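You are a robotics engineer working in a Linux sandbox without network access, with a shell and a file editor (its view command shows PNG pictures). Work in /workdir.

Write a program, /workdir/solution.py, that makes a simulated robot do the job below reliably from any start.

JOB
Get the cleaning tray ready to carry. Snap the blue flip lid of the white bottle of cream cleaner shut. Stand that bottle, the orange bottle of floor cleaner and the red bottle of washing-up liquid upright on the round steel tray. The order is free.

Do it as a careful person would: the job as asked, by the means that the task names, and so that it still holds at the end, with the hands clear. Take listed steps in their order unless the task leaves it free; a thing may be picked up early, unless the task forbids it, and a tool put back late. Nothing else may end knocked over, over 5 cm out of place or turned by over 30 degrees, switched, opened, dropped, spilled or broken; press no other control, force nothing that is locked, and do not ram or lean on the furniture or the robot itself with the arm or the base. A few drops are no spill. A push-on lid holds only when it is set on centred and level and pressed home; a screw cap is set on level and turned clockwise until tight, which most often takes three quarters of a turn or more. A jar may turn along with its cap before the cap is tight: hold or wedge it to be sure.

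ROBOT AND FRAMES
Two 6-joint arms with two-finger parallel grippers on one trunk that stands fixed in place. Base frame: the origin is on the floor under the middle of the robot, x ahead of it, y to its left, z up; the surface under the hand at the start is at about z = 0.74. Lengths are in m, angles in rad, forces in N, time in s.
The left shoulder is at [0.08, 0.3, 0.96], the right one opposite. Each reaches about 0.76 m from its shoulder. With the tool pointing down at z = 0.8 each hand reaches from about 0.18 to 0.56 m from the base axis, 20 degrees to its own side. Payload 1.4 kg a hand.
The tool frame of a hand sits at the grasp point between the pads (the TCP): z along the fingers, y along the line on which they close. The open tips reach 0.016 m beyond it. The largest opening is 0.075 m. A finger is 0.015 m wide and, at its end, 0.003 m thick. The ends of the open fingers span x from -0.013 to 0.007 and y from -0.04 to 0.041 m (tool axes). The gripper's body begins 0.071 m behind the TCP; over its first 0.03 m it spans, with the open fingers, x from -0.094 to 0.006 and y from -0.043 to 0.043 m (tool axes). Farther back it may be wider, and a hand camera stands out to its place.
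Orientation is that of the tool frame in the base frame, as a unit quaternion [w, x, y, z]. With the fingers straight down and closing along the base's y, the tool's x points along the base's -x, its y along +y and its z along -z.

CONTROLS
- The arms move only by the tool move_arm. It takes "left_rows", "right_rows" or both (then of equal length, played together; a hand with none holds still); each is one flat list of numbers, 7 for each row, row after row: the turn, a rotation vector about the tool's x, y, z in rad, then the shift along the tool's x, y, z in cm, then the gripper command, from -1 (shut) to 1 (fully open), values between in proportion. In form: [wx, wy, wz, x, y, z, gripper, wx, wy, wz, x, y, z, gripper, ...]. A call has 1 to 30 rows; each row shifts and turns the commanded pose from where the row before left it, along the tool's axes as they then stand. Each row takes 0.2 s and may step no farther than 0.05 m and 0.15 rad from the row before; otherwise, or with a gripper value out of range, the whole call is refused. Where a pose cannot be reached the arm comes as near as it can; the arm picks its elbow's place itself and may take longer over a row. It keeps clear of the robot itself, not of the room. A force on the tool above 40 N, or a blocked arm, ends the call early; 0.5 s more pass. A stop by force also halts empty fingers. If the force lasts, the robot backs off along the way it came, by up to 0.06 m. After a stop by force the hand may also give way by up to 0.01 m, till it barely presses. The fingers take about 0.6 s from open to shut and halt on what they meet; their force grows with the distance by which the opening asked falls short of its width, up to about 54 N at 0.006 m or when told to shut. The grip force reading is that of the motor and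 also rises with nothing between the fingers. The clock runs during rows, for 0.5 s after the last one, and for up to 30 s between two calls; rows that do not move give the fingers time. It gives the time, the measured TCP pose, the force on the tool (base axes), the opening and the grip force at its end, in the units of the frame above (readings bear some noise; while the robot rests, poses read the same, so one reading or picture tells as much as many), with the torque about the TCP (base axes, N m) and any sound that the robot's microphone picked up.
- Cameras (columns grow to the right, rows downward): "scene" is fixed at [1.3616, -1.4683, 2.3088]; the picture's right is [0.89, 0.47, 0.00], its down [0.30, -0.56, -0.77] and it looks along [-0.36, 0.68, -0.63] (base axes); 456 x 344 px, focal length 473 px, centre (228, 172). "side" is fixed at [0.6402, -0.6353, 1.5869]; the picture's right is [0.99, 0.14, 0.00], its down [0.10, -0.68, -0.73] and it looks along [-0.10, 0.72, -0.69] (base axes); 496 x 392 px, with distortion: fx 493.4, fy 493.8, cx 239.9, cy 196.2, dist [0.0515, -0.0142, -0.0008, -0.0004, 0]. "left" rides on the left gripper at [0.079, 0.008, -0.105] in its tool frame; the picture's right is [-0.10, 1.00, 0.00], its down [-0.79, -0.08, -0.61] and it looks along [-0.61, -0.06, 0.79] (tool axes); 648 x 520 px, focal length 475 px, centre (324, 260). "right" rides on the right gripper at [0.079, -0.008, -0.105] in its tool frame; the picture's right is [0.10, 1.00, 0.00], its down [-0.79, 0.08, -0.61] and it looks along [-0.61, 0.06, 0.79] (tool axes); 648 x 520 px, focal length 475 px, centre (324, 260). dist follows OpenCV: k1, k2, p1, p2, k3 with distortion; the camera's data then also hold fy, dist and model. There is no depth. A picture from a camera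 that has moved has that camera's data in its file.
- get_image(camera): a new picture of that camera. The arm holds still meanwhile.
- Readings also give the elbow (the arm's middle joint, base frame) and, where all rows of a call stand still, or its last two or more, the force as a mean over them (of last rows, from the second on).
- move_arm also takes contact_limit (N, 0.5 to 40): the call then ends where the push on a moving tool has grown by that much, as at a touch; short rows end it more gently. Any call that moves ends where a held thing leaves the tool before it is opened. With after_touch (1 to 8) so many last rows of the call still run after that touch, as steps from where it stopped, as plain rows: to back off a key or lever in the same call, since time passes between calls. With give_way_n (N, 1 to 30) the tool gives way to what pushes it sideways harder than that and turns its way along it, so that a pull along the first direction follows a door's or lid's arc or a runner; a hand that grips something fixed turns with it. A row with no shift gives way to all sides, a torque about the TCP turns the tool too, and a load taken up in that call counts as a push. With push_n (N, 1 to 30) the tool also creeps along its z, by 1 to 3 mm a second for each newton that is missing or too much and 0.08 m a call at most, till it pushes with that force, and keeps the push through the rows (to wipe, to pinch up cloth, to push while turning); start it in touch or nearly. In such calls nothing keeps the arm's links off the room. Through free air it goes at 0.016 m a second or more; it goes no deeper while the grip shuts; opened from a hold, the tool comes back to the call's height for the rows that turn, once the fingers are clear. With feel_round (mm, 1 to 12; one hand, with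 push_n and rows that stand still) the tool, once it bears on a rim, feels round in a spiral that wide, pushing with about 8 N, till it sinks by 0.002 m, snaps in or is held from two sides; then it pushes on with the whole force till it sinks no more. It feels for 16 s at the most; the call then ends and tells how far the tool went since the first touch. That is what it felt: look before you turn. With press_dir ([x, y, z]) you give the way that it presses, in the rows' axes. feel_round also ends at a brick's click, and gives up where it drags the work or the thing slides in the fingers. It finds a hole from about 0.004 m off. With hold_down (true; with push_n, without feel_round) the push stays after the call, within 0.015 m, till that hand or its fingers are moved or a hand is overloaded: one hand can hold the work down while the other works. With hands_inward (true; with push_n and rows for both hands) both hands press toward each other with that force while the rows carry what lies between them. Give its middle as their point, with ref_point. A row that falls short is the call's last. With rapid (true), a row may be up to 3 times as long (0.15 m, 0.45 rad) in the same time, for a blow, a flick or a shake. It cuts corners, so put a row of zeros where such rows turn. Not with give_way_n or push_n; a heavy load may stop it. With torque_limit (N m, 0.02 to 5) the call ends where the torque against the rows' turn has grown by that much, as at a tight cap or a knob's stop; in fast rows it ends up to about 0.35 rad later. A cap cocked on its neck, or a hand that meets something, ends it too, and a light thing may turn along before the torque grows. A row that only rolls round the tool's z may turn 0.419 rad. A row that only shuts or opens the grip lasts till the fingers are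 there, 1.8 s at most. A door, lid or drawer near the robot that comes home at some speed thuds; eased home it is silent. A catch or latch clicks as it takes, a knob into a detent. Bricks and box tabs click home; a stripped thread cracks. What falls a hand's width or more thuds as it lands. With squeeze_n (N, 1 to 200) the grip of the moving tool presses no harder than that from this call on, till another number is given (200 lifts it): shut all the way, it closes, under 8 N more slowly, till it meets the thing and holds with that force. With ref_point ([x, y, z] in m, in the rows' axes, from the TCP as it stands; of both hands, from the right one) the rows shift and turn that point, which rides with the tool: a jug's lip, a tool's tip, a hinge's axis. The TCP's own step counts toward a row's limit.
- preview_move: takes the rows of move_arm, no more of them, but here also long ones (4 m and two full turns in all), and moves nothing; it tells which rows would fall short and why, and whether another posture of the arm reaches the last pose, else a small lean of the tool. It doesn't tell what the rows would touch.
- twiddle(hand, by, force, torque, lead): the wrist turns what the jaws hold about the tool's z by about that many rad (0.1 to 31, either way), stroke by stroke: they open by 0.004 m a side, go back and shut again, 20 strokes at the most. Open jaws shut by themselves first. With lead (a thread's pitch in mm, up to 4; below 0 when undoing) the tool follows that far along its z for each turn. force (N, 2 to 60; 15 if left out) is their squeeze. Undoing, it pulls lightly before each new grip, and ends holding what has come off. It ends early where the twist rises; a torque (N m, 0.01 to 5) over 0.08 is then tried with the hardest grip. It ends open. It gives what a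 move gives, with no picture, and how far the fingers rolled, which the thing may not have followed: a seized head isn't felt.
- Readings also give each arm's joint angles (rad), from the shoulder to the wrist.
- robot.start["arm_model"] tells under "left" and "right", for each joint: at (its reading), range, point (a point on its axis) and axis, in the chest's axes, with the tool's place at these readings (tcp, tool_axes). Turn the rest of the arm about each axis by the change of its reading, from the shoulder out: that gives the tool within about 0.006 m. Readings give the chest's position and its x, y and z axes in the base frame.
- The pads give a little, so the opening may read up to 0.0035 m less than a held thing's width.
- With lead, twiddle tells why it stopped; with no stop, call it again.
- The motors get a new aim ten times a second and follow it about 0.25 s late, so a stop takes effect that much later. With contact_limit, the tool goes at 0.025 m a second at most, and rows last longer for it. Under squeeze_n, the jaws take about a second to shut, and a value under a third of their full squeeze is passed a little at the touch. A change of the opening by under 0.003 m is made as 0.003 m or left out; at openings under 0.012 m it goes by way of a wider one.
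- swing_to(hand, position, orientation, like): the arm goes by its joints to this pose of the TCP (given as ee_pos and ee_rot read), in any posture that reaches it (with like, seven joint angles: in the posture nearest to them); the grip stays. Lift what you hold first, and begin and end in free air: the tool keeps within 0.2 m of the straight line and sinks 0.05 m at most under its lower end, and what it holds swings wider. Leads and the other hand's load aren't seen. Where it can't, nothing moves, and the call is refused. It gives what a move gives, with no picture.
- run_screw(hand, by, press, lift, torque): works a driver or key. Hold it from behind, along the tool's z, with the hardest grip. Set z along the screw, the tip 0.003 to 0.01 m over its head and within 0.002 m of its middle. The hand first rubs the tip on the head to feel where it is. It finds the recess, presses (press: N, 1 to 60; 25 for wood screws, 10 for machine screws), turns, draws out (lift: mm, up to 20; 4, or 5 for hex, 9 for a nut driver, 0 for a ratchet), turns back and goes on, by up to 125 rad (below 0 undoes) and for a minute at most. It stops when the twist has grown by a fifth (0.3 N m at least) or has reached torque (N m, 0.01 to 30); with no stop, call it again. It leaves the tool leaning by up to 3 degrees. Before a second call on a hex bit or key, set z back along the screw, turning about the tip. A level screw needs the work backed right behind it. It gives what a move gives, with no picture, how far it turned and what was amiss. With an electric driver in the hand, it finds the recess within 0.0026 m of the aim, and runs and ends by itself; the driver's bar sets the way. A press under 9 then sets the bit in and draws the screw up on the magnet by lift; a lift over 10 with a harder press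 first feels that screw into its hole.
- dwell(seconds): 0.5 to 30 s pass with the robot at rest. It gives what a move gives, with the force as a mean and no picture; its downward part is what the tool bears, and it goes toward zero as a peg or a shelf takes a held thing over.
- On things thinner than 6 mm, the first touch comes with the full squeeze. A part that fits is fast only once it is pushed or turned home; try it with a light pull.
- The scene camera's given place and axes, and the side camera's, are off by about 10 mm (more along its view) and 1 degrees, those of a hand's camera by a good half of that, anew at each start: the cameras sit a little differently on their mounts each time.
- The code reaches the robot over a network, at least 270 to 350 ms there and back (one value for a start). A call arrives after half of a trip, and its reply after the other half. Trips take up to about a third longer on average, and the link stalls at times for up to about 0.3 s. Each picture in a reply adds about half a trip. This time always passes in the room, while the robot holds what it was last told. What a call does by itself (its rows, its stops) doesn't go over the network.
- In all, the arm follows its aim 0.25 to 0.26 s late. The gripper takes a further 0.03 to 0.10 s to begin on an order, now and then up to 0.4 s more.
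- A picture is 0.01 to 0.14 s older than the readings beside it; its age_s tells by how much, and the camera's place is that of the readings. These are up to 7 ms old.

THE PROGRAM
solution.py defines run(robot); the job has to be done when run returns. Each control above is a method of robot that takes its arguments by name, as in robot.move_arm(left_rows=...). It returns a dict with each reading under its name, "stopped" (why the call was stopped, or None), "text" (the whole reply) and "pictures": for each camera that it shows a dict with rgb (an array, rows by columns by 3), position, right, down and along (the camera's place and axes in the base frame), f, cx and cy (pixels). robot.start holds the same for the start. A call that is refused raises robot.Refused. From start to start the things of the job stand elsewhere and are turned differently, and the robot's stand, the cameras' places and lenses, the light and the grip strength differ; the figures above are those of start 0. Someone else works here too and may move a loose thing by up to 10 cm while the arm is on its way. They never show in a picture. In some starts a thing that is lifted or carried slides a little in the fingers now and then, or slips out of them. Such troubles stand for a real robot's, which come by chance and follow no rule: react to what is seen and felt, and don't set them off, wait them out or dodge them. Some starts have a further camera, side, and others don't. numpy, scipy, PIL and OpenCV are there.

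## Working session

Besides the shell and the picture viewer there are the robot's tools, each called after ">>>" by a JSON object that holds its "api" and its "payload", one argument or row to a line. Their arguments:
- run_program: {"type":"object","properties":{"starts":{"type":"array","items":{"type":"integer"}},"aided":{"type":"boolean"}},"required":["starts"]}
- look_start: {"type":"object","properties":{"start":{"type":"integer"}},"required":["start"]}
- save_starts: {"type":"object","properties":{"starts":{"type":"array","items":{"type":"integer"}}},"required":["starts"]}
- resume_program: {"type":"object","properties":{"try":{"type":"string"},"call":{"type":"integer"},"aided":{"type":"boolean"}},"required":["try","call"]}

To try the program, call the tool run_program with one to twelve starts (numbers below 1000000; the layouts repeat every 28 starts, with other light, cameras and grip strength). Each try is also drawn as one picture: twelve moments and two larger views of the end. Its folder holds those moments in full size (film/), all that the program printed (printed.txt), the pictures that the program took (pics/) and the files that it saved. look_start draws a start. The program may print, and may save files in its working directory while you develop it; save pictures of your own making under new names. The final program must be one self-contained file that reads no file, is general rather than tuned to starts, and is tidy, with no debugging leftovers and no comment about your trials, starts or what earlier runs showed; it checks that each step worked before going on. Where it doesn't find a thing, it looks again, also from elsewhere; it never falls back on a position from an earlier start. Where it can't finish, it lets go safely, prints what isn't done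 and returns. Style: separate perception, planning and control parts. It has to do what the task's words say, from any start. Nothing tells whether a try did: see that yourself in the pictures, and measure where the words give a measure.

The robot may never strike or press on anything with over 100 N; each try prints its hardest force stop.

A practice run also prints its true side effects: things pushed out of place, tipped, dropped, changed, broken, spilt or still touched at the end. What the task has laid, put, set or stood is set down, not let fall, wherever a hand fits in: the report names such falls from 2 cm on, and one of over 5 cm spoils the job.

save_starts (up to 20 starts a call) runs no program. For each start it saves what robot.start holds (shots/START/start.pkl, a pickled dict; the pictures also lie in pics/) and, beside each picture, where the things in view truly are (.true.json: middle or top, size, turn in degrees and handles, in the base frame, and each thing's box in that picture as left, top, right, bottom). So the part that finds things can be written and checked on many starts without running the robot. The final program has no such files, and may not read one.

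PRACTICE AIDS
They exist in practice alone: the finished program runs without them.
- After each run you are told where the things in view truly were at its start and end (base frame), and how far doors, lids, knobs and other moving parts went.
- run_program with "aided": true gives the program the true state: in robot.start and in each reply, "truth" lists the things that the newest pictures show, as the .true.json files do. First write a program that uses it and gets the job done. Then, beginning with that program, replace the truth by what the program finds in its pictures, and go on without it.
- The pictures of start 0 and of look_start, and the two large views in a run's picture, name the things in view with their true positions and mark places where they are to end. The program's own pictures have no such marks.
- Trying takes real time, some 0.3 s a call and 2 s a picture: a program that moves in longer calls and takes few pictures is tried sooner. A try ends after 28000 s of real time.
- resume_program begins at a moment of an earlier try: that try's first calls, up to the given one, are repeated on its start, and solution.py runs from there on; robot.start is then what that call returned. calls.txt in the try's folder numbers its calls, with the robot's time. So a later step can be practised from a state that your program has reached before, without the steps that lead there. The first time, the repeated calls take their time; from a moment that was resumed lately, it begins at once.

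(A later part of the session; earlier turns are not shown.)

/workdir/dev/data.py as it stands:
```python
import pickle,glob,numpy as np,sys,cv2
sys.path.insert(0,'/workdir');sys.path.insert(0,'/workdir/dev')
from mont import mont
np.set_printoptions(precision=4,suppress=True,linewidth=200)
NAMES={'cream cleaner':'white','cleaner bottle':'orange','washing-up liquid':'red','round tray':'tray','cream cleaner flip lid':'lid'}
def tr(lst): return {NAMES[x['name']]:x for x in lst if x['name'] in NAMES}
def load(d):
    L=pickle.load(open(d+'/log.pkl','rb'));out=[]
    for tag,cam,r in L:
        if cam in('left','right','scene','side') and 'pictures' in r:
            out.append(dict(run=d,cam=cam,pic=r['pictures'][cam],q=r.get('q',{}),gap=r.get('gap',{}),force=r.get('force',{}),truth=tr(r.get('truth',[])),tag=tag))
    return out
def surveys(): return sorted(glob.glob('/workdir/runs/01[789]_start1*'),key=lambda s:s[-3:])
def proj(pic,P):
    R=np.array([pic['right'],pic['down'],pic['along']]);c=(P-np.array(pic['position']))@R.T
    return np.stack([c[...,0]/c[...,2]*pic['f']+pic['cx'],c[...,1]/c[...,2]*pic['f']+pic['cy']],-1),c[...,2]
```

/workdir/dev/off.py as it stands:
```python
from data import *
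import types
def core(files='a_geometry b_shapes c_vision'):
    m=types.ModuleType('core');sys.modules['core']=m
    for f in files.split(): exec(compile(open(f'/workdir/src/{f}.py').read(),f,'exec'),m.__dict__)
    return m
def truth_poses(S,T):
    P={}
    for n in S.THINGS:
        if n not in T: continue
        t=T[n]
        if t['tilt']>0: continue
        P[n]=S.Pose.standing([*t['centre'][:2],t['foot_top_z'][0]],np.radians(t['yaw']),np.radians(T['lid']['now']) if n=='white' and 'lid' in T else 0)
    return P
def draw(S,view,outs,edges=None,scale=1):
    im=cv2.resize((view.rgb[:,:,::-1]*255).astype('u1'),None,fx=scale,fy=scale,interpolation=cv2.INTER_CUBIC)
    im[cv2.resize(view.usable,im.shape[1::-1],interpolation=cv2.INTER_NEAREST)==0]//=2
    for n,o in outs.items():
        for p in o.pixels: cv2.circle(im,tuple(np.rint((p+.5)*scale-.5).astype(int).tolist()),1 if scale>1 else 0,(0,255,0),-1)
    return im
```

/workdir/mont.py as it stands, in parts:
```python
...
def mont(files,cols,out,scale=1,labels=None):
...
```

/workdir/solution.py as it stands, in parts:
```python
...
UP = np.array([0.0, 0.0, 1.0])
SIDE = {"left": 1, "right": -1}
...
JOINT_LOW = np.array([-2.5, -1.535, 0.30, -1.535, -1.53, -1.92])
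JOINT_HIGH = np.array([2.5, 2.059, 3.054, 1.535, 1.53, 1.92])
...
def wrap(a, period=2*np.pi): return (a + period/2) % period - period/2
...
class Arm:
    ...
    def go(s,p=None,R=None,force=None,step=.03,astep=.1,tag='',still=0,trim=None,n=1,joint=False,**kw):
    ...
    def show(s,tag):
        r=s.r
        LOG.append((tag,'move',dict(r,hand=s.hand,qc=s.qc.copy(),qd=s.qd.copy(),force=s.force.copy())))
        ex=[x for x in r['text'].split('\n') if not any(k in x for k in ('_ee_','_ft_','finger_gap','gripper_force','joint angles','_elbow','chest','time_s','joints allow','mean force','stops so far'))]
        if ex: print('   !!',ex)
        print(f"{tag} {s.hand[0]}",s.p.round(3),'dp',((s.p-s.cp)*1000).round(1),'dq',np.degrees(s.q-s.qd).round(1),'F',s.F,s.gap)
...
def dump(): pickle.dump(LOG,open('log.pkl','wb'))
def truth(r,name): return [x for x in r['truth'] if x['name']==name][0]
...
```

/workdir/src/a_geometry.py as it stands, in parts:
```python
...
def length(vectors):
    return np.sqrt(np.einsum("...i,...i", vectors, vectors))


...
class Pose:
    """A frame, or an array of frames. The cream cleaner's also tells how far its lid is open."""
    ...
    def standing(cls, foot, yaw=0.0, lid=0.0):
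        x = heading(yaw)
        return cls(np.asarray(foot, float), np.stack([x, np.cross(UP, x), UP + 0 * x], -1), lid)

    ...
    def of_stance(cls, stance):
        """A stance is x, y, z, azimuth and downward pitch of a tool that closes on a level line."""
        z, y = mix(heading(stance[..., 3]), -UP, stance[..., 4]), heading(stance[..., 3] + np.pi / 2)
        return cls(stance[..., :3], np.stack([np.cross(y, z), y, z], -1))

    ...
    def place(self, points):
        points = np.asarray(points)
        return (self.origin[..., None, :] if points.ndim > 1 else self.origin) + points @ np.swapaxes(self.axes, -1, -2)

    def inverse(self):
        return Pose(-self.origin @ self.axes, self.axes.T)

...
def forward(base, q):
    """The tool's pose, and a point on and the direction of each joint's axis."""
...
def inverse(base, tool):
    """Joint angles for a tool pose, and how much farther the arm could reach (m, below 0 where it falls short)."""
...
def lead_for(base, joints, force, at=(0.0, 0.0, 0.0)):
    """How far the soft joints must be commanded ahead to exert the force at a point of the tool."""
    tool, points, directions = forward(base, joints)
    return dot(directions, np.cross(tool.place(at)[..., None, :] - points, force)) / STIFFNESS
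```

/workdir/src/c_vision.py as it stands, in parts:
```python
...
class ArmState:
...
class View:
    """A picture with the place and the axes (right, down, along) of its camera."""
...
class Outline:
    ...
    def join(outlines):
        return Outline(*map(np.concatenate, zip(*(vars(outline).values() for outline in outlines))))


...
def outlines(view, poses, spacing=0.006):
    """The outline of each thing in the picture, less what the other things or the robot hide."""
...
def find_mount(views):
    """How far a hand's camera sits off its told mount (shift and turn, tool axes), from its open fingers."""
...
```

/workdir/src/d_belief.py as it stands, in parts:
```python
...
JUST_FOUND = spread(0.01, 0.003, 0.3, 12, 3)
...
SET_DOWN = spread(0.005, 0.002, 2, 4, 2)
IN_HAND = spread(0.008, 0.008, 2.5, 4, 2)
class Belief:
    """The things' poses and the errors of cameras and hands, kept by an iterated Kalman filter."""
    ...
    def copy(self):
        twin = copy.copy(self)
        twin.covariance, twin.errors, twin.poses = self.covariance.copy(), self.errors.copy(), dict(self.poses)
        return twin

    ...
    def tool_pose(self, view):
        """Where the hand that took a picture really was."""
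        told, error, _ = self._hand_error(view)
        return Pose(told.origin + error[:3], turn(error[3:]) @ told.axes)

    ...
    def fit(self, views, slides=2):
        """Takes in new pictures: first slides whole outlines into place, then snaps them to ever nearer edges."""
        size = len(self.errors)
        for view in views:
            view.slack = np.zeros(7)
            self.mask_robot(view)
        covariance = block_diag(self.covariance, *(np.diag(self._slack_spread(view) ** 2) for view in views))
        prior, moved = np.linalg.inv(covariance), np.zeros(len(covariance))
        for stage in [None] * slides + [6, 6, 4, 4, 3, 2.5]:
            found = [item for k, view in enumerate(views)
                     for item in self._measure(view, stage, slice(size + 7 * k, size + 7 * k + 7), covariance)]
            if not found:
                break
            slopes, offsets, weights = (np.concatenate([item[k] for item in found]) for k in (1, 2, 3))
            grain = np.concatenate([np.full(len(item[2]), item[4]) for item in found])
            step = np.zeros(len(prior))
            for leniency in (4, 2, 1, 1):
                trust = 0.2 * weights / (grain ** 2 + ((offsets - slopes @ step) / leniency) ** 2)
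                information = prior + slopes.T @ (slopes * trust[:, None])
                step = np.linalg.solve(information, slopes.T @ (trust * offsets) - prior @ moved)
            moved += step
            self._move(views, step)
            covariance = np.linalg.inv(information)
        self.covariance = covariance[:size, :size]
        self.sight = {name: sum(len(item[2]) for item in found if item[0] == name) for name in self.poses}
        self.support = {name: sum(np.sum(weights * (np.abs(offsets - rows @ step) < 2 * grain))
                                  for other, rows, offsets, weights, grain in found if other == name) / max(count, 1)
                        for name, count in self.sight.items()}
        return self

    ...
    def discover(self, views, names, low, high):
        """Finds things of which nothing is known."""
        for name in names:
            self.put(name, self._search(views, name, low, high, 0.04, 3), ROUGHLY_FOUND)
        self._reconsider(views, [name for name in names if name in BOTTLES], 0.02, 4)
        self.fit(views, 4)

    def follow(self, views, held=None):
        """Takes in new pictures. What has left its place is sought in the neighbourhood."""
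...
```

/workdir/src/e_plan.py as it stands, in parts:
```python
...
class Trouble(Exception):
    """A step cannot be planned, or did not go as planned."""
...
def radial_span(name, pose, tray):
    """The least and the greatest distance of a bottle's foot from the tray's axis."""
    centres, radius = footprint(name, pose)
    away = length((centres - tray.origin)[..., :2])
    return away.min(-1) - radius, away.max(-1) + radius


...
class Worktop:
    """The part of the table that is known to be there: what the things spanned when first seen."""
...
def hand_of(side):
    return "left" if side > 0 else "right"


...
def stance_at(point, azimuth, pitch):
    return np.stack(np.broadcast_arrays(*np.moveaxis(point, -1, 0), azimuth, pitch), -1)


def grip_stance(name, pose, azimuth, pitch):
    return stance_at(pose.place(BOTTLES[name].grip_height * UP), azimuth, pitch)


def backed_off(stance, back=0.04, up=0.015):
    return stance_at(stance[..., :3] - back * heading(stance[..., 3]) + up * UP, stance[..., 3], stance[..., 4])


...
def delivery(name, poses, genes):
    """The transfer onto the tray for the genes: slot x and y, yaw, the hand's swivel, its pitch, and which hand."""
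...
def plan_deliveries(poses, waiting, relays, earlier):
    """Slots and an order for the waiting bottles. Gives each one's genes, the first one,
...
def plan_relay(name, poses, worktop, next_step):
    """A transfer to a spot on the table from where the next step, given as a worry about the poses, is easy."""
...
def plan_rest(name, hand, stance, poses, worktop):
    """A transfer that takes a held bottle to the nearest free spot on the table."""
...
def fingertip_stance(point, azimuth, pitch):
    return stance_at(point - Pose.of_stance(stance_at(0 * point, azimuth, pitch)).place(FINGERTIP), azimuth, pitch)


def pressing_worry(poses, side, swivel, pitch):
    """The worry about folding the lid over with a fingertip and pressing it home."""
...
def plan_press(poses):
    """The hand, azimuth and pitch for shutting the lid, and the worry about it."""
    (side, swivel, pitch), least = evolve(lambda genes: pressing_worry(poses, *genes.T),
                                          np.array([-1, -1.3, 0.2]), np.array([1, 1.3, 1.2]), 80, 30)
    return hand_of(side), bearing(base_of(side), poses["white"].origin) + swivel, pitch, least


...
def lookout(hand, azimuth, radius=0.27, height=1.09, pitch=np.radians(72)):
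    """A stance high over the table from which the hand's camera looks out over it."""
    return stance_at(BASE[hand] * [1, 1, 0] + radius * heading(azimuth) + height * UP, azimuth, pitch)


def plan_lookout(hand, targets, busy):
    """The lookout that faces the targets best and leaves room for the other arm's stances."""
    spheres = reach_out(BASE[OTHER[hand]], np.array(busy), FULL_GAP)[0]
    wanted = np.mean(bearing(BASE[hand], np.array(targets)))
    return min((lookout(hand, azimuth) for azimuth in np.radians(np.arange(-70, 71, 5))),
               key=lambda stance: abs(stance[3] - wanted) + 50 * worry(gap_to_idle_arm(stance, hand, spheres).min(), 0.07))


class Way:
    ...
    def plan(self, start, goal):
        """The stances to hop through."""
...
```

```bash
cd /workdir && cat > src/f_control.py <<'EOF'


# ======================================================================================
# Control
# ======================================================================================

@dataclass(frozen=True)
class Hold:
    name: str
    grip: Pose   # of the bottle, in the tool frame


class Arm:
    """Moves one arm in short swings, commanded ahead by what load and friction take."""

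    FRICTION = np.radians([0.22, 0.48, 0.41, 0.45, 0.27, 0.27])
    WIDEST_SWING = 0.4

    def __init__(self, robot, hand):
        self.robot, self.hand, self.base = robot, hand, BASE[hand]
        self.error = Pose(np.zeros(3), np.eye(3))   # from the tool as it is read to the tool as it was seen
        self.bias, self.force, self.force_at = np.zeros(6), np.zeros(3), np.zeros(3)
        self.hold = None
        self.read(robot.start)
        self.stance = self.pose.stance

    def read(self, reply):
        angles, mirror = reply[f"{self.hand}_joint angles"], -SIDE[self.hand]
        self.joints = np.array([mirror * angles[0], angles[1], angles[3], angles[4],
                                mirror * (np.pi / 2 - angles[5]), mirror * angles[6]])
        self.gap = reply[f"{self.hand}_finger_gap"]

    @property
    def pose(self):
        return forward(self.base, self.joints)[0] @ self.error

    def seen_at(self, pose):
        self.error = forward(self.base, self.joints)[0].inverse() @ pose

    def _swing(self, command, splits=2):
        tool, q, mirror = forward(self.base, command)[0], command, -SIDE[self.hand]
        like = np.array([mirror * q[0], q[1], 0, q[2], q[3], np.pi / 2 - mirror * q[4], mirror * q[5]])
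        try:
            reply = self.robot.swing_to(hand=self.hand, position=tool.origin.tolist(), like=like.tolist(),
                                        orientation=np.roll(Rotation.from_matrix(tool.axes).as_quat(), 1).tolist())
        except self.robot.Refused as refusal:
            if not splits:
                raise Trouble(f"the {self.hand} arm refused a move: {refusal}") from None
            self._swing((self.joints + command) / 2, splits - 1)
            return self._swing(command, splits - 1)
        self.read(reply)
        if reply["stopped"]:
            raise Trouble(f"the {self.hand} arm stopped: {reply['stopped']}")
        return reply

    def hop(self, stance, free=True):
        """Swings to a stance. In free air, what it misses by goes into the next command."""
        joints = inverse(self.base, Pose.of_stance(stance) @ self.error.inverse())[0].clip(JOINT_LOW, JOINT_HIGH)
        start, count = self.joints, int(np.abs(joints - self.joints).max() / self.WIDEST_SWING) + 1
        for aim in np.linspace(start, joints, count + 1)[1:]:
            lead = lead_for(self.base, aim, self.force, self.force_at)
            friction = (self.FRICTION + 0.05 * np.abs(lead)) * np.tanh((aim - self.joints) / 0.003) * free
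            reply = self._swing((aim + lead + friction + self.bias).clip(JOINT_LOW, JOINT_HIGH))
        if free:
            self.bias = (self.bias + 0.5 * (joints - self.joints)).clip(-0.08, 0.08)
        self.stance, self.miss = stance, length(forward(self.base, joints)[0].origin - forward(self.base, self.joints)[0].origin)
        return reply

    def glide(self, stance, step=0.025):
        """Goes straight to a stance."""
        for between in np.linspace(self.stance, stance, int(length((stance - self.stance)[:3]) / step) + 2)[1:]:
            self.hop(between)

    def settle(self, stance):
        self.glide(stance)
        for _ in range(2):
            if self.miss > 0.002:
                self.hop(stance)

    def bear(self, force, at=(0.0, 0.0, 0.0), step=3.0):
        """Stays in its stance and changes the force that it exerts, bit by bit."""
        self.force_at = np.asarray(at)
        for self.force in np.linspace(self.force, force, int(np.ceil(length(force - self.force) / step)) + 1)[1:]:
            reply = self.hop(self.stance, free=False)
            yield reply

    def load(self, force):
        for _ in self.bear(force, self.force_at):
            pass

    def set_fingers(self, gap):
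        command = 2 * min(gap / FULL_GAP, 1.0) - 1
        self.read(self.robot.move_arm(**{f"{self.hand}_rows": [0, 0, 0, 0, 0, 0, command] * 2}))

    def relax(self):
        """Forgets any load, and takes the place that the hand has come to as its stance."""
        self.bias, self.force, self.force_at = np.zeros(6), np.zeros(3), np.zeros(3)
        self.stance = self.pose.stance
EOF
cat > src/g_task.py <<'EOF'


# ======================================================================================
# The job
# ======================================================================================

SURVEY = (("right", -25), ("left", -45), ("left", -10), ("left", 25), ("left", 60), ("right", 10), ("right", 45))
SEARCH_AREA = (0.05, -0.7), (1.0, 0.9)
MOST_STEPS = 16


def raised(stance, height):
    return backed_off(stance, 0, height)


class Job:
    def __init__(self, robot):
        self.robot = robot
        self.arms = {hand: Arm(robot, hand) for hand in HANDS}
        self.fixed = tuple(camera for camera in robot.start["pictures"] if camera not in HANDS)
        self.belief = Belief(self.fixed)
        self.worktop = None
        self.slots, self.relays = {}, dict.fromkeys(BOTTLES, 0)

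    @property
    def poses(self):
        return self.belief.poses

    # -- seeing

    def photograph(self, *cameras):
        reply = self.robot.dwell(seconds=0.5)
        for arm in self.arms.values():
            arm.read(reply)
        states = {hand: ArmState(arm.joints, arm.gap) for hand, arm in self.arms.items()}
        return [View(camera, self.robot.get_image(camera=camera)["pictures"][camera], states) for camera in cameras]

    def look(self, *cameras):
        """Brings the belief and the hands' errors up to date. Gives the things that are not where they were."""
        views = self.photograph(*cameras)
        holder = next((arm for arm in self.arms.values() if arm.hold), None)
        held = holder.hold.name if holder else None
        if holder:
            self.belief.put(held, holder.pose @ holder.hold.grip, IN_HAND)
        before = dict(self.poses)
        self.belief.follow(views, held)
        for view in views:
            if view.camera in HANDS:
                self.arms[view.camera].seen_at(self.belief.tool_pose(view))
        if holder:
            holder.seen_at(self.poses[held] @ holder.hold.grip.inverse())
        return [name for name, pose in self.poses.items() if name != held and
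                (length(pose.origin - before[name].origin) > 0.012 or
                 name in BOTTLES and abs(wrap(pose.yaw - before[name].yaw)) > 0.25)]

    def check(self, *cameras):
        """Looks, and breaks the step off if the table is no longer as planned for."""
        moved = self.look(*cameras)
        if moved:
            raise Trouble(f"not where it was: {', '.join(moved)}")

    def survey(self):
        """Looks over the table from both hands' lookouts and finds everything."""
        views = []
        for hand, degrees in SURVEY:
            self.arms[hand].hop(lookout(hand, np.radians(degrees)))
            views += self.photograph(hand, *(self.fixed if degrees == 60 else ()))
        for hand in HANDS:
            mount = find_mount([view for view in views if view.camera == hand])
            if mount is not None:
                self.belief.mounts[hand] = mount
        self.belief.discover(views, THINGS, *SEARCH_AREA)
        self.worktop = Worktop(self.poses)

    # -- moving about

    def rise(self, arm):
        """Lifts a hand straight up from where it starts, pointing down as steeply as its wrist allows."""
        for height in np.linspace(arm.stance[2], 1.07, 6)[1:]:
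            stances = stance_at(np.r_[arm.stance[:2], height], arm.stance[3], np.radians(np.arange(90, 30, -2)))
            joints = inverse(arm.base, Pose.of_stance(stances))[0]
            arm.hop(stances[np.argmax(np.all((joints > JOINT_LOW + 0.03) & (joints < JOINT_HIGH - 0.03), 1))])

    def way(self, arm, goal):
        return Way(arm.hand, arm.gap, self.poses, self.arms[OTHER[arm.hand]].stance, self.worktop,
                   arm.hold and arm.hold.name).plan(arm.stance, goal)

    def travel(self, arm, goal):
        """Goes among the things, and keeps looking whether they are still where they were."""
        stances = self.way(arm, goal)
        for remaining, stance in zip(range(len(stances))[::-1], stances):
            arm.glide(stance, 0.03) if arm.hold and stance is stances[0] else arm.hop(stance)
            if remaining % 3 == 2:
                self.check(*self.fixed, *HANDS)

    def make_room(self, arm, stances):
        """Turns the other arm out of the way of these stances, and its camera toward them."""
        idle = self.arms[OTHER[arm.hand]]
        idle.hop(plan_lookout(idle.hand, [stances[-1][:3]], [arm.stance, *stances]))

    def withdraw(self, arm):
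        goal = plan_lookout(arm.hand, [pose.origin for pose in self.poses.values()], [self.arms[OTHER[arm.hand]].stance])
        for stance in self.way(arm, goal):
            arm.hop(stance)

    # -- handling bottles

    def take(self, arm, move):
        bottle, planned = BOTTLES[move.name], self.poses[move.name]

        def stance():
            pose = self.poses[move.name]
            return grip_stance(move.name, pose, move.pick[3] + wrap(pose.yaw - planned.yaw), move.pick[4])

        arm.set_fingers(bottle.grip_width + OPEN_TO_TAKE)
        self.travel(arm, backed_off(stance()))
        self.check(*self.fixed, arm.hand)
        arm.hop(backed_off(stance(), 0.03, 0.005))
        for _ in range(3):
            arm.settle(stance())
            self.check(arm.hand)
            if length(arm.pose.origin - stance()[:3]) < 0.003:
                break
        arm.set_fingers(0.0)
        if abs(arm.gap - bottle.grip_width) > 0.006:
            raise Trouble(f"the fingers did not close on the {bottle.title}'s cap")
        pose = self.poses[move.name]
        upright = Pose.standing(stance()[:3] - bottle.grip_height * UP, pose.yaw, pose.lid)
        arm.hold = Hold(move.name, Pose.of_stance(stance()).inverse() @ upright)
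        arm.load(bottle.weight * UP)
        arm.glide(raised(arm.stance, LOW_CARRY), 0.012)
        self.check(*self.fixed, *HANDS)

    def put(self, arm, move, tray):
        """Carries the held bottle to its goal, which keeps its place relative to the tray, and lets go."""
        def stance():
            return move.place + np.r_[(self.poses["tray"].origin - tray.origin)[:2], 0, 0, 0]

        self.travel(arm, stance())
        self.check(*self.fixed, *HANDS)
        for _ in range(3):
            arm.settle(raised(stance(), 0.012))
            self.check(*self.fixed, *HANDS)
            pose = self.poses[move.name]
            if length((pose.origin - stance()[:3])[:2]) < 0.003 and pose.tilt < 0.025:
                break
        self.set_down(arm, stance())

    def set_down(self, arm, stance):
        name = arm.hold.name
        arm.glide(raised(stance, 0.002), 0.006)
        arm.hop(raised(stance, -0.004))
        arm.load(np.zeros(3))
        pose = arm.pose @ arm.hold.grip
        arm.set_fingers(arm.gap + OPEN_TO_LEAVE)
        arm.hold = None
        arm.relax()
        self.belief.put(name, Pose.standing(np.r_[pose.origin[:2], stance[2] - BOTTLES[name].grip_height], pose.yaw, pose.lid), SET_DOWN)
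        arm.glide(backed_off(arm.stance, 0.015, 0.045))

    def transfer(self, move):
        arm, tray = self.arms[hand_of(move.side)], self.poses["tray"]
        self.make_room(arm, [move.pick, move.place])
        self.take(arm, move)
        self.put(arm, move, tray)
        self.withdraw(arm)

    def relay(self, name, next_step):
        self.relays[name] += 1
        move, cost = plan_relay(name, self.poses, self.worktop, next_step)
        if move.taking_worry > 2:
            raise Trouble(f"no hand can take the {BOTTLES[name].title}")
        self.transfer(move)

    def deliver_next(self, waiting):
        self.slots, name, relayed, cost = plan_deliveries(self.poses, waiting, self.relays, self.slots)
        if relayed:
            self.relay(name, lambda poses: delivery(name, poses, self.slots[name]).taking_worry)
        else:
            self.transfer(delivery(name, self.poses, self.slots[name]))

    # -- the lid

    def shut_lid(self):
        hand, azimuth, pitch, cost = plan_press(self.poses)
        if cost > 0.6 + self.relays["white"]:
            return self.relay("white", lambda poses: np.minimum(*(pressing_worry(poses, side, 0.0, 0.75) for side in (-1, 1))))
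        arm = self.arms[hand]

        def stance(point):
            return fingertip_stance(self.poses["white"].place(point), azimuth, pitch)

        self.make_room(arm, [stance(LID_STROKE[0])])
        arm.set_fingers(0.0)
        self.travel(arm, stance(LID_STROKE[0]))
        self.check(*self.fixed, hand)
        arm.settle(stance(LID_STROKE[1]))
        for point in LID_STROKE[2:]:
            arm.hop(stance(point))
        self.belief.put("white", replace(self.poses["white"], lid=min(self.poses["white"].lid, 0.45)), LID_MOVED)
        self.check(*self.fixed, hand)
        arm.settle(stance(LID_PRESS + 0.01 * UP))
        arm.hop(stance(LID_PRESS))
        toward_foot = -self.poses["white"].axes @ LID_PRESS / length(LID_PRESS)
        clicked = any("click" in reply["text"] for reply in arm.bear(HARDEST_PRESS * toward_foot, FINGERTIP, 2.0))
        arm.load(np.zeros(3))
        arm.relax()
        arm.glide(backed_off(arm.stance, 0.01, 0.03))
        self.belief.put("white", replace(self.poses["white"], lid=0.0 if clicked else 0.08), LID_MOVED)
        self.look(*self.fixed, hand)
        self.lid_shut = self.poses["white"].lid < (0.1 if clicked else 0.03)
        self.withdraw(arm)

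    # -- the whole

    def waiting(self):
        tray = self.poses["tray"]
        return [name for name in BOTTLES if self.poses[name].tilt > 0.06
                or radial_span(name, self.poses[name], tray)[1] > FLOOR_RADIUS + 0.015]

    def recover(self):
        """Puts down what is held, and brings both hands back to their lookouts."""
        for arm in self.arms.values():
            if arm.hold and arm.gap > 0.015:
                self.look(*self.fixed, *HANDS)
                self.put(arm, plan_rest(arm.hold.name, arm.hand, arm.stance, self.poses, self.worktop), self.poses["tray"])
            elif arm.hold:
                pose, name = arm.pose @ arm.hold.grip, arm.hold.name
                self.belief.put(name, Pose.standing(np.r_[pose.origin[:2], TABLE], pose.yaw, pose.lid), JUST_FOUND)
                arm.hold = None
            if arm.stance[2] < 1.08:
                arm.relax()
                arm.glide(backed_off(arm.stance, 0.015, 0.03))
                self.look(*self.fixed, *HANDS)
                self.withdraw(arm)

    def do(self):
        self.lid_shut = False
        for arm in self.arms.values():
            self.rise(arm)
        self.survey()
        for _ in range(MOST_STEPS):
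            try:
                self.recover()
                self.look(*self.fixed, *HANDS)
                if not self.lid_shut:
                    self.shut_lid()
                elif self.waiting():
                    self.deliver_next(self.waiting())
                else:
                    return print("Done.")
            except Trouble as trouble:
                print(f"Trouble: {trouble}.")


def run(robot):
    Job(robot).do()
EOF
sed -i 's/^IN_HAND = .*/&\nLID_MOVED = spread(0.002, 0.001, 0.3, 2, 10)/' src/d_belief.py
cat > dev/tail.py <<'EOF'


# ---------------------------------------------------------------- development log (not part of the final program)
import pickle, time, traceback
np.set_printoptions(precision=3, suppress=True, linewidth=200)
_NAMES = {'cream cleaner': 'white', 'cleaner bottle': 'orange', 'washing-up liquid': 'red', 'round tray': 'tray', 'cream cleaner flip lid': 'lid'}
class _Spy:
    def __init__(s, robot): s.r = robot; s.start = robot.start; s.Refused = robot.Refused; s.n = 0; s.truth = {}; s.t = 0; s.pics = []; s.last = None
    def __getattr__(s, k):
        f = getattr(s.r, k)
        def call(**kw):
            s.n += 1
            try: r = f(**kw)
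            except s.Refused as e: print(f'   #{s.n} refused', e); raise
            s.t = r.get('time_s', s.t)
            if k == 'get_image':
                s.pics.append((kw['camera'], r['pictures'][kw['camera']]))
                s.truth.update({_NAMES[x['name']]: x for x in r.get('truth', []) if x['name'] in _NAMES})
            else:
                s.last = r
                ex = [x for x in r['text'].split('\n') if x and not any(w in x for w in ('_ee_', '_ft_', 'finger_gap', 'gripper_force', 'joint angles', '_elbow', 'chest', 'time_s', 'joints allow', 'mean force', 'stops so far', 'pictures'))]
                if ex: print(f'   #{s.n} !!', ex)
            return r
        return call
def _wrap(cls, name, show=lambda *a: ''):
    f = getattr(cls, name)
    def g(self, *a, **k):
        print(f'#{SPY.n} t={SPY.t:.0f} {name}', show(self, *a)); return f(self, *a, **k)
    setattr(cls, name, g)
def _mv(m): return f"{m.name} {hand_of(m.side)} pick {m.pick} place {m.place} worry {m.taking_worry:.2f} {m.place_worry:.2f}"
_wrap(Job, 'transfer', lambda s, m: _mv(m)); _wrap(Job, 'put'); _wrap(Job, 'set_down', lambda s, a, st: f'gap {a.gap}'); _wrap(Job, 'withdraw'); _wrap(Job, 'shut_lid'); _wrap(Job, 'relay'); _wrap(Job, 'survey')
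_wrap(Arm, 'load', lambda s, f: f'{length(s.force):.0f}->{length(f):.0f} gap {s.gap} off {(s.pose.origin - s.stance[:3]) * 1000} F {SPY.last[s.hand + "_ft_force"]}')
def _logged(name):
    f = globals()[name]
    def g(*a, **k):
        t = time.time(); r = f(*a, **k); print('  ', name, [x if isinstance(x, (str, bool, np.bool_)) else round(float(x), 2) for x in r if np.isscalar(x)], f'{time.time() - t:.0f}s'); return r
    globals()[name] = g
for _n in ('plan_deliveries', 'plan_press', 'plan_relay'): _logged(_n)
_look = Job.look
def _row(job):
    B = job.belief; row = ''
    for n, p in B.poses.items():
        row += f' | {n[0]} s{B.support.get(n, 0):.2f}/{B.sight.get(n, 0)}'
        t = SPY.truth.get(n)
        if t:
            mid = p.place([0, 0, {'white': .1027, 'orange': .124, 'red': .1125, 'tray': .023}[n]]); e = (mid - t['centre']) * 1000
            row += f" {e[0]:.0f},{e[1]:.0f},{e[2]:.0f}" + (f" y{np.degrees(wrap(p.yaw - np.radians(t['yaw']), np.pi)):.0f} t{np.degrees(p.tilt):.0f}/{t['tilt']:.0f}" if n != 'tray' else '')
        else: row += f" {p.origin[0]:.3f},{p.origin[1]:.3f},{p.origin[2]:.3f} y{np.degrees(p.yaw):.0f} t{np.degrees(p.tilt):.0f}"
        if n == 'white': row += f" L{np.degrees(p.lid):.0f}" + (f"/{SPY.truth['lid']['now']:.0f}" if 'lid' in SPY.truth else '')
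    return row
def _state(B): return dict(vars(B), poses={n: (p.origin, p.axes, p.lid) for n, p in B.poses.items()}, errors=B.errors.copy(), covariance=B.covariance.copy(), mounts=dict(B.mounts))
def look(self, *cams):
    SPY.truth = {}; t = time.process_time()
    r = _look(self, *cams)
    busy = [a for a in self.arms.values() if a.stance[2] < 1.08]
    print(f"  #{SPY.n} look {''.join(c[0] if c != 'side' else 'd' for c in cams)}{_row(self)}", *(f'| off {((a.pose.origin - a.stance[:3]) * 1000).round().astype(int)}' for a in busy), r or '', f'{time.process_time() - t:.1f}s')
    return r
Job.look = look
def _record(name):
    f = getattr(Belief, name)
    def g(self, views, *a):
        rec = dict(kind=name, n=SPY.n, belief=_state(self), args=a, truth=dict(SPY.truth), views=[(v.camera, dict(p, rgb=cv2.imencode('.jpg', np.asarray(p['rgb']), [1, 97])[1]), {h: (s.joints, s.gap) for h, s in v.arms.items()}) for v, (c, p) in zip(views, SPY.pics[-len(views):])])
        LOOKS.append(rec); r = f(self, views, *a); rec['after'] = _state(self); SPY.pics = []; return r
    setattr(Belief, name, g)
_record('follow'); _record('discover')
LOOKS = []
_run = run
def run(robot):
    global SPY
    SPY = _Spy(robot)
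    try: _run(SPY)
    finally: pickle.dump(LOOKS, open('looks.pkl', 'wb')); print('calls', SPY.n, 'cpu', round(time.process_time()))
EOF
cat > build.sh <<'EOF'
#!/bin/bash
cd /workdir; cat src/[a-g]_*.py > solution.py; [ "$1" = final ] || cat dev/tail.py ${1:+dev/$1} >> solution.py; python -m py_compile solution.py && wc -l solution.py
EOF
chmod +x build.sh; ./build.sh; df -h /workdir | tail -1
```

```text
1606 solution.py
/dev/vda        252G  2.6G   79G   4% /
```

>>> {"api": "run_program", "payload": {
  "starts": [0],
  "aided": true
}}

```text
start 0: the program ran to its end; ended at 1366 s after 1158 calls; force stops 0; side effects: cream cleaner tipped; picture: runs/022_start0/film.png
truly, at the start (base frame, m): cream cleaner flip lid middle [0.463, 0.045, 0.964], turned to 110.0 degrees (shut 0.0, open 150.0); cream cleaner middle [0.476, 0.018, 0.843], turned 25.0 degrees; round tray middle [0.67, -0.132, 0.763], turned -62.0 degrees; cleaner bottle middle [0.547, 0.12, 0.864], turned 38.0 degrees; washing-up liquid middle [0.784, 0.207, 0.852], turned 82.0 degrees; lid middle [0.547, 0.12, 0.979], turned 38.0 degrees
truly, at the end (base frame, m): cream cleaner flip lid middle [0.475, -0.236, 0.791], turned to 104.8 degrees (shut 0.0, open 150.0); cream cleaner middle [0.477, -0.113, 0.763], turned 0.0 degrees; round tray middle [0.688, -0.14, 0.763], turned -64.0 degrees; cleaner bottle middle [0.547, 0.12, 0.864], turned 38.0 degrees; washing-up liquid middle [0.784, 0.207, 0.852], turned 82.0 degrees; lid middle [0.547, 0.12, 0.979], turned 38.0 degrees
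truly, parts that move: cream cleaner flip lid turns from 0 (shut) to 150 (open) degrees: 110 at the start, 104.8 to 110 on the way, 104.8 at the end
 L5/105 | o s0.69/302 6,-0,-1 y-1 t0/0 | r s0.72/335 8,-2,-0 y-2 t0/0 | t s0.91/269 4,-3,-1 | off [-1 -1  0]  1.6s
  #970 look sdr | w s0.23/278 21,-35,81 y73 t3/90 L5/105 | o s0.64/228 6,-0,-1 y-1 t0/0 | r s0.71/338 8,-2,-0 y-1 t0/0 | t s0.91/265 4,-3,-1 | off [1 1 2]  1.6s
#992 t=1174 load 32->0 gap 0.0 off [-167.297  -48.004 -130.957] F [-0.1, -1.1, -2.4]
  #1011 look sdr | w s0.21/291 21,-35,81 y73 t3/90 L5/105 | o s0.64/240 6,-0,-1 y-1 t0/0 | r s0.70/337 8,-2,-0 y-1 t0/0 | t s0.90/272 4,-3,-1 | off [ 0 -1 -1]  1.6s
#1011 t=1192 withdraw 
  #1020 look sdlr | w s0.21/397 21,-35,81 y73 t3/90 L5/105 | o s0.66/402 6,-0,-1 y-1 t0/0 | r s0.65/238 8,-2,-0 y-1 t0/0 | t s0.89/434 4,-3,-1  2.2s
#1020 t=1202 shut_lid 
   plan_press ['right', 0.34, 0.85, 0.0] 0s
  #1028 look sdlr | w s0.23/380 20,-35,81 y72 t3/90 L5/105 | o s0.67/401 6,-0,-1 y-1 t0/0 | r s0.69/276 8,-2,-0 y-2 t0/0 | t s0.89/451 4,-3,-1  1.9s
  #1034 look sdr | w s0.23/267 21,-35,81 y73 t3/90 L5/105 | o s0.70/302 6,-0,-1 y-1 t0/0 | r s0.73/335 8,-2,-0 y-2 t0/0 | t s0.91/268 4,-3,-1 | off [-1  0  0]  1.6s
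  #1043 look sdr | w s0.22/281 21,-35,81 y72 t3/90 L5/105 | o s0.63/229 6,-0,-1 y-1 t0/0 | r s0.71/339 8,-2,-0 y-1 t0/0 | t s0.90/265 4,-3,-1 | off [1 2 1]  1.7s
#1064 t=1256 load 32->0 gap 0.0 off [-169.454  -48.098 -131.805] F [-3.4, -2.3, -1.6]
  #1083 look sdr | w s0.22/295 21,-35,81 y72 t3/90 L5/105 | o s0.64/248 6,-0,-1 y-1 t0/0 | r s0.70/337 8,-2,-0 y-1 t0/0 | t s0.90/274 4,-3,-1 | off [ 0  1 -2]  1.7s
#1083 t=1275 withdraw 
  #1092 look sdlr | w s0.22/405 20,-35,81 y72 t3/90 L5/105 | o s0.67/402 6,-0,-1 y-1 t0/0 | r s0.65/235 8,-2,-0 y-1 t0/0 | t s0.89/433 4,-3,-1  2.3s
#1092 t=1285 shut_lid 
   plan_press ['right', 0.34, 0.85, 0.0] 0s
  #1100 look sdlr | w s0.23/378 20,-36,81 y72 t3/90 L5/105 | o s0.66/402 6,-0,-1 y-1 t0/0 | r s0.69/276 8,-2,-0 y-2 t0/0 | t s0.90/452 4,-3,-1  2.0s
  #1106 look sdr | w s0.24/268 21,-35,81 y72 t3/90 L5/105 | o s0.70/303 6,-0,-1 y-1 t0/0 | r s0.72/335 8,-2,-0 y-2 t0/0 | t s0.91/269 4,-3,-1 | off [-2  0  0]  1.7s
  #1115 look sdr | w s0.23/279 21,-35,81 y72 t3/90 L5/105 | o s0.64/227 6,-0,-1 y-1 t0/0 | r s0.70/338 8,-2,-0 y-1 t0/0 | t s0.90/265 4,-3,-1 | off [1 1 2]  1.6s
#1136 t=1340 load 32->0 gap 0.0 off [-168.674  -47.598 -132.265] F [-0.1, -0.2, -3.2]
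  #1155 look sdr | w s0.22/294 21,-35,81 y72 t3/90 L5/105 | o s0.64/242 6,-0,-1 y-1 t0/0 | r s0.69/337 8,-2,-0 y-1 t0/0 | t s0.90/273 4,-3,-1 | off [ 0 -1 -1]  1.7s
#1155 t=1358 withdraw 
calls 1158 cpu 199
```

```bash
cd /workdir && head -22 runs/022_start0/printed.txt | cut -c1-260; cat > dev/looks.py <<'EOF'
from off import *
S=core('a_geometry b_shapes c_vision d_belief e_plan')
def looks(run): return pickle.load(open(glob.glob(f'/workdir/runs/{run}*')[0]+'/looks.pkl','rb'))
def belief(st):
    B=S.Belief.__new__(S.Belief);vars(B).update(st);B.poses={n:S.Pose(*p) for n,p in st['poses'].items()};B.errors=B.errors.copy();B.covariance=B.covariance.copy();return B
def views_of(rec): return [S.View(c,dict(p,rgb=cv2.imdecode(p['rgb'],1)),{h:S.ArmState(*s) for h,s in a.items()}) for c,p,a in rec['views']]
def show(run,ns,cams=None,out='/workdir/v/a.png',cols=3,scale=.75):
    ims=[];lab=[]
    for rec in looks(run):
        if rec['n'] not in ns: continue
        B=belief(rec['after']);V=views_of(rec);B.fit(V,1)
        for v in V:
            if cams and v.camera not in cams: continue
            im=draw(S,v,S.outlines(v,B.poses),scale=2)
            ims.append(cv2.resize(im,(648,520),interpolation=cv2.INTER_AREA));lab.append(f"{rec['n']} {v.camera}")
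    mont(ims,cols,out,scale,lab)
if __name__=='__main__': show(sys.argv[1],eval(sys.argv[2]),sys.argv[3].split(',') if len(sys.argv)>3 else None)
EOF
```

```text
#10 t=12 survey 
  #45 look sdlr | w s0.80/427 2,-0,-1 y0 t0/0 L108/110 | o s0.69/296 3,1,-1 y0 t0/0 | r s0.73/304 4,-0,-0 y-3 t0/0 | t s0.90/326 2,-1,-1  0.5s
#45 t=68 shut_lid 
   plan_press ['left', -0.59, 0.85, 0.0] 0s
  #53 look sdlr | w s0.79/427 2,-0,-1 y0 t0/0 L108/110 | o s0.69/295 3,1,-1 y0 t0/0 | r s0.70/265 4,0,-0 y-2 t0/0 | t s0.90/319 2,-1,-1 | off [2 0 2]  0.6s
  #63 look sdlr | w s0.81/532 3,-1,-1 y0 t0/0 L108/110 | o s0.67/387 4,-0,-1 y0 t0/0 | r s0.71/399 5,-1,-0 y-2 t0/0 | t s0.90/360 2,-2,-1 | off [-2 -1  1]  0.7s
  #69 look sdl | w s0.79/348 3,-0,-1 y0 t0/0 L108/110 | o s0.64/263 4,0,-1 y0 t0/0 | r s0.69/216 5,-1,-0 y-2 t0/0 | t s0.92/306 2,-1,-1 | off [ 1 -1  1]  0.5s
  #78 look sdl | w s0.05/302 2,131,79 y25 t0/90 L26/105 | o s0.68/194 4,-0,-1 y0 t0/0 | r s0.68/215 5,-1,-0 y-2 t0/0 | t s0.91/292 3,-1,-1 | off [-1  0  0] ['tray'] 2.8s
Trouble: not where it was: tray.
  #85 look sdlr | w s0.11/373 112,32,79 y58 t0/90 L26/105 | o s0.66/273 4,0,-1 y-0 t0/0 | r s0.70/275 5,-1,-0 y-2 t0/0 | t s0.91/316 3,-1,-1 | off [0 0 1] ['white'] 2.9s
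#85 t=111 withdraw 
  #94 look sdlr | w s0.18/427 15,-30,79 y78 t0/90 L26/105 | o s0.65/435 4,0,-0 y-0 t0/0 | r s0.74/430 5,-1,-0 y-2 t0/0 | t s0.89/339 3,-1,-1 ['white'] 2.9s
#94 t=123 shut_lid 
   plan_press ['right', 0.35, 0.85, 0.0] 0s
  #102 look sdlr | w s0.17/407 16,-30,79 y78 t0/90 L26/105 | o s0.65/433 4,0,-1 y-0 t0/0 | r s0.70/273 5,-0,-0 y-1 t0/0 | t s0.89/352 3,-1,-1 | off [0 0 1]  2.7s
  #108 look sdr | w s0.20/284 15,-31,79 y78 t0/90 L26/105 | o s0.69/310 4,0,-0 y-0 t0/0 | r s0.71/336 5,-1,-0 y-2 t0/0 | t s0.91/270 3,-2,-1 | off [-2  1  0]  2.0s
  #117 look sdr | w s0.20/278 15,-32,79 y78 t0/90 L26/105 | o s0.64/252 4,0,-0 y-0 t0/0 | r s0.70/339 5,-0,-0 y-1 t0/0 | t s0.90/268 3,-1,-1 | off [0 0 1]  2.0s
#138 t=181 load 32->0 gap 0.0 off [-158.662  -51.783 -130.417] F [0.4, -0.8, -3.8]
  #157 look sdr | w s0.20/293 15,-31,79 y77 t0/90 L5/105 | o s0.63/259 4,-0,-0 y-0 t0/0 | r s0.70/339 5,-0,-0 y-1 t0/0 | t s0.91/275 3,-2,-1 | off [ 0 -1 -2]  1.6s
#157 t=199 withdraw 
  #166 look sdlr | w s0.19/412 16,-31,79 y78 t0/90 L5/105 | o s0.65/484 4,0,-0 y-0 t0/0 | r s0.68/286 6,-1,-0 y-1 t0/0 | t s0.90/387 3,-2,-1  2.6s
#166 t=209 shut_lid 
```

```bash
cd /workdir/dev && python looks.py 022 '[69,78]'; grep -l "click" ../runs/0*/printed.txt; grep -n "0.055\|.055" p*.py | cut -c1-260
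```

```text
../runs/005_start0/printed.txt
../runs/006_start0/printed.txt
p2.py:11:    A.go(c+back*.055+[0,0,.07]-tip)
p2.py:12:    p=c+back*.055+[0,0,.028]-tip;A.go(p)
p3.py:14:    A.go(c+back*.055+[0,0,.07]-tip)
p3.py:15:    p=c+back*.055+[0,0,.028]-tip;A.go(p)
p8.py:13:    for off in [(0,0),(-.045,0),(-.055,0),(-.065,0),(-.075,0),(0,-.06),(0,-.07),(0,-.08),(0,.07),(0,.08),(.06,0)]:
```

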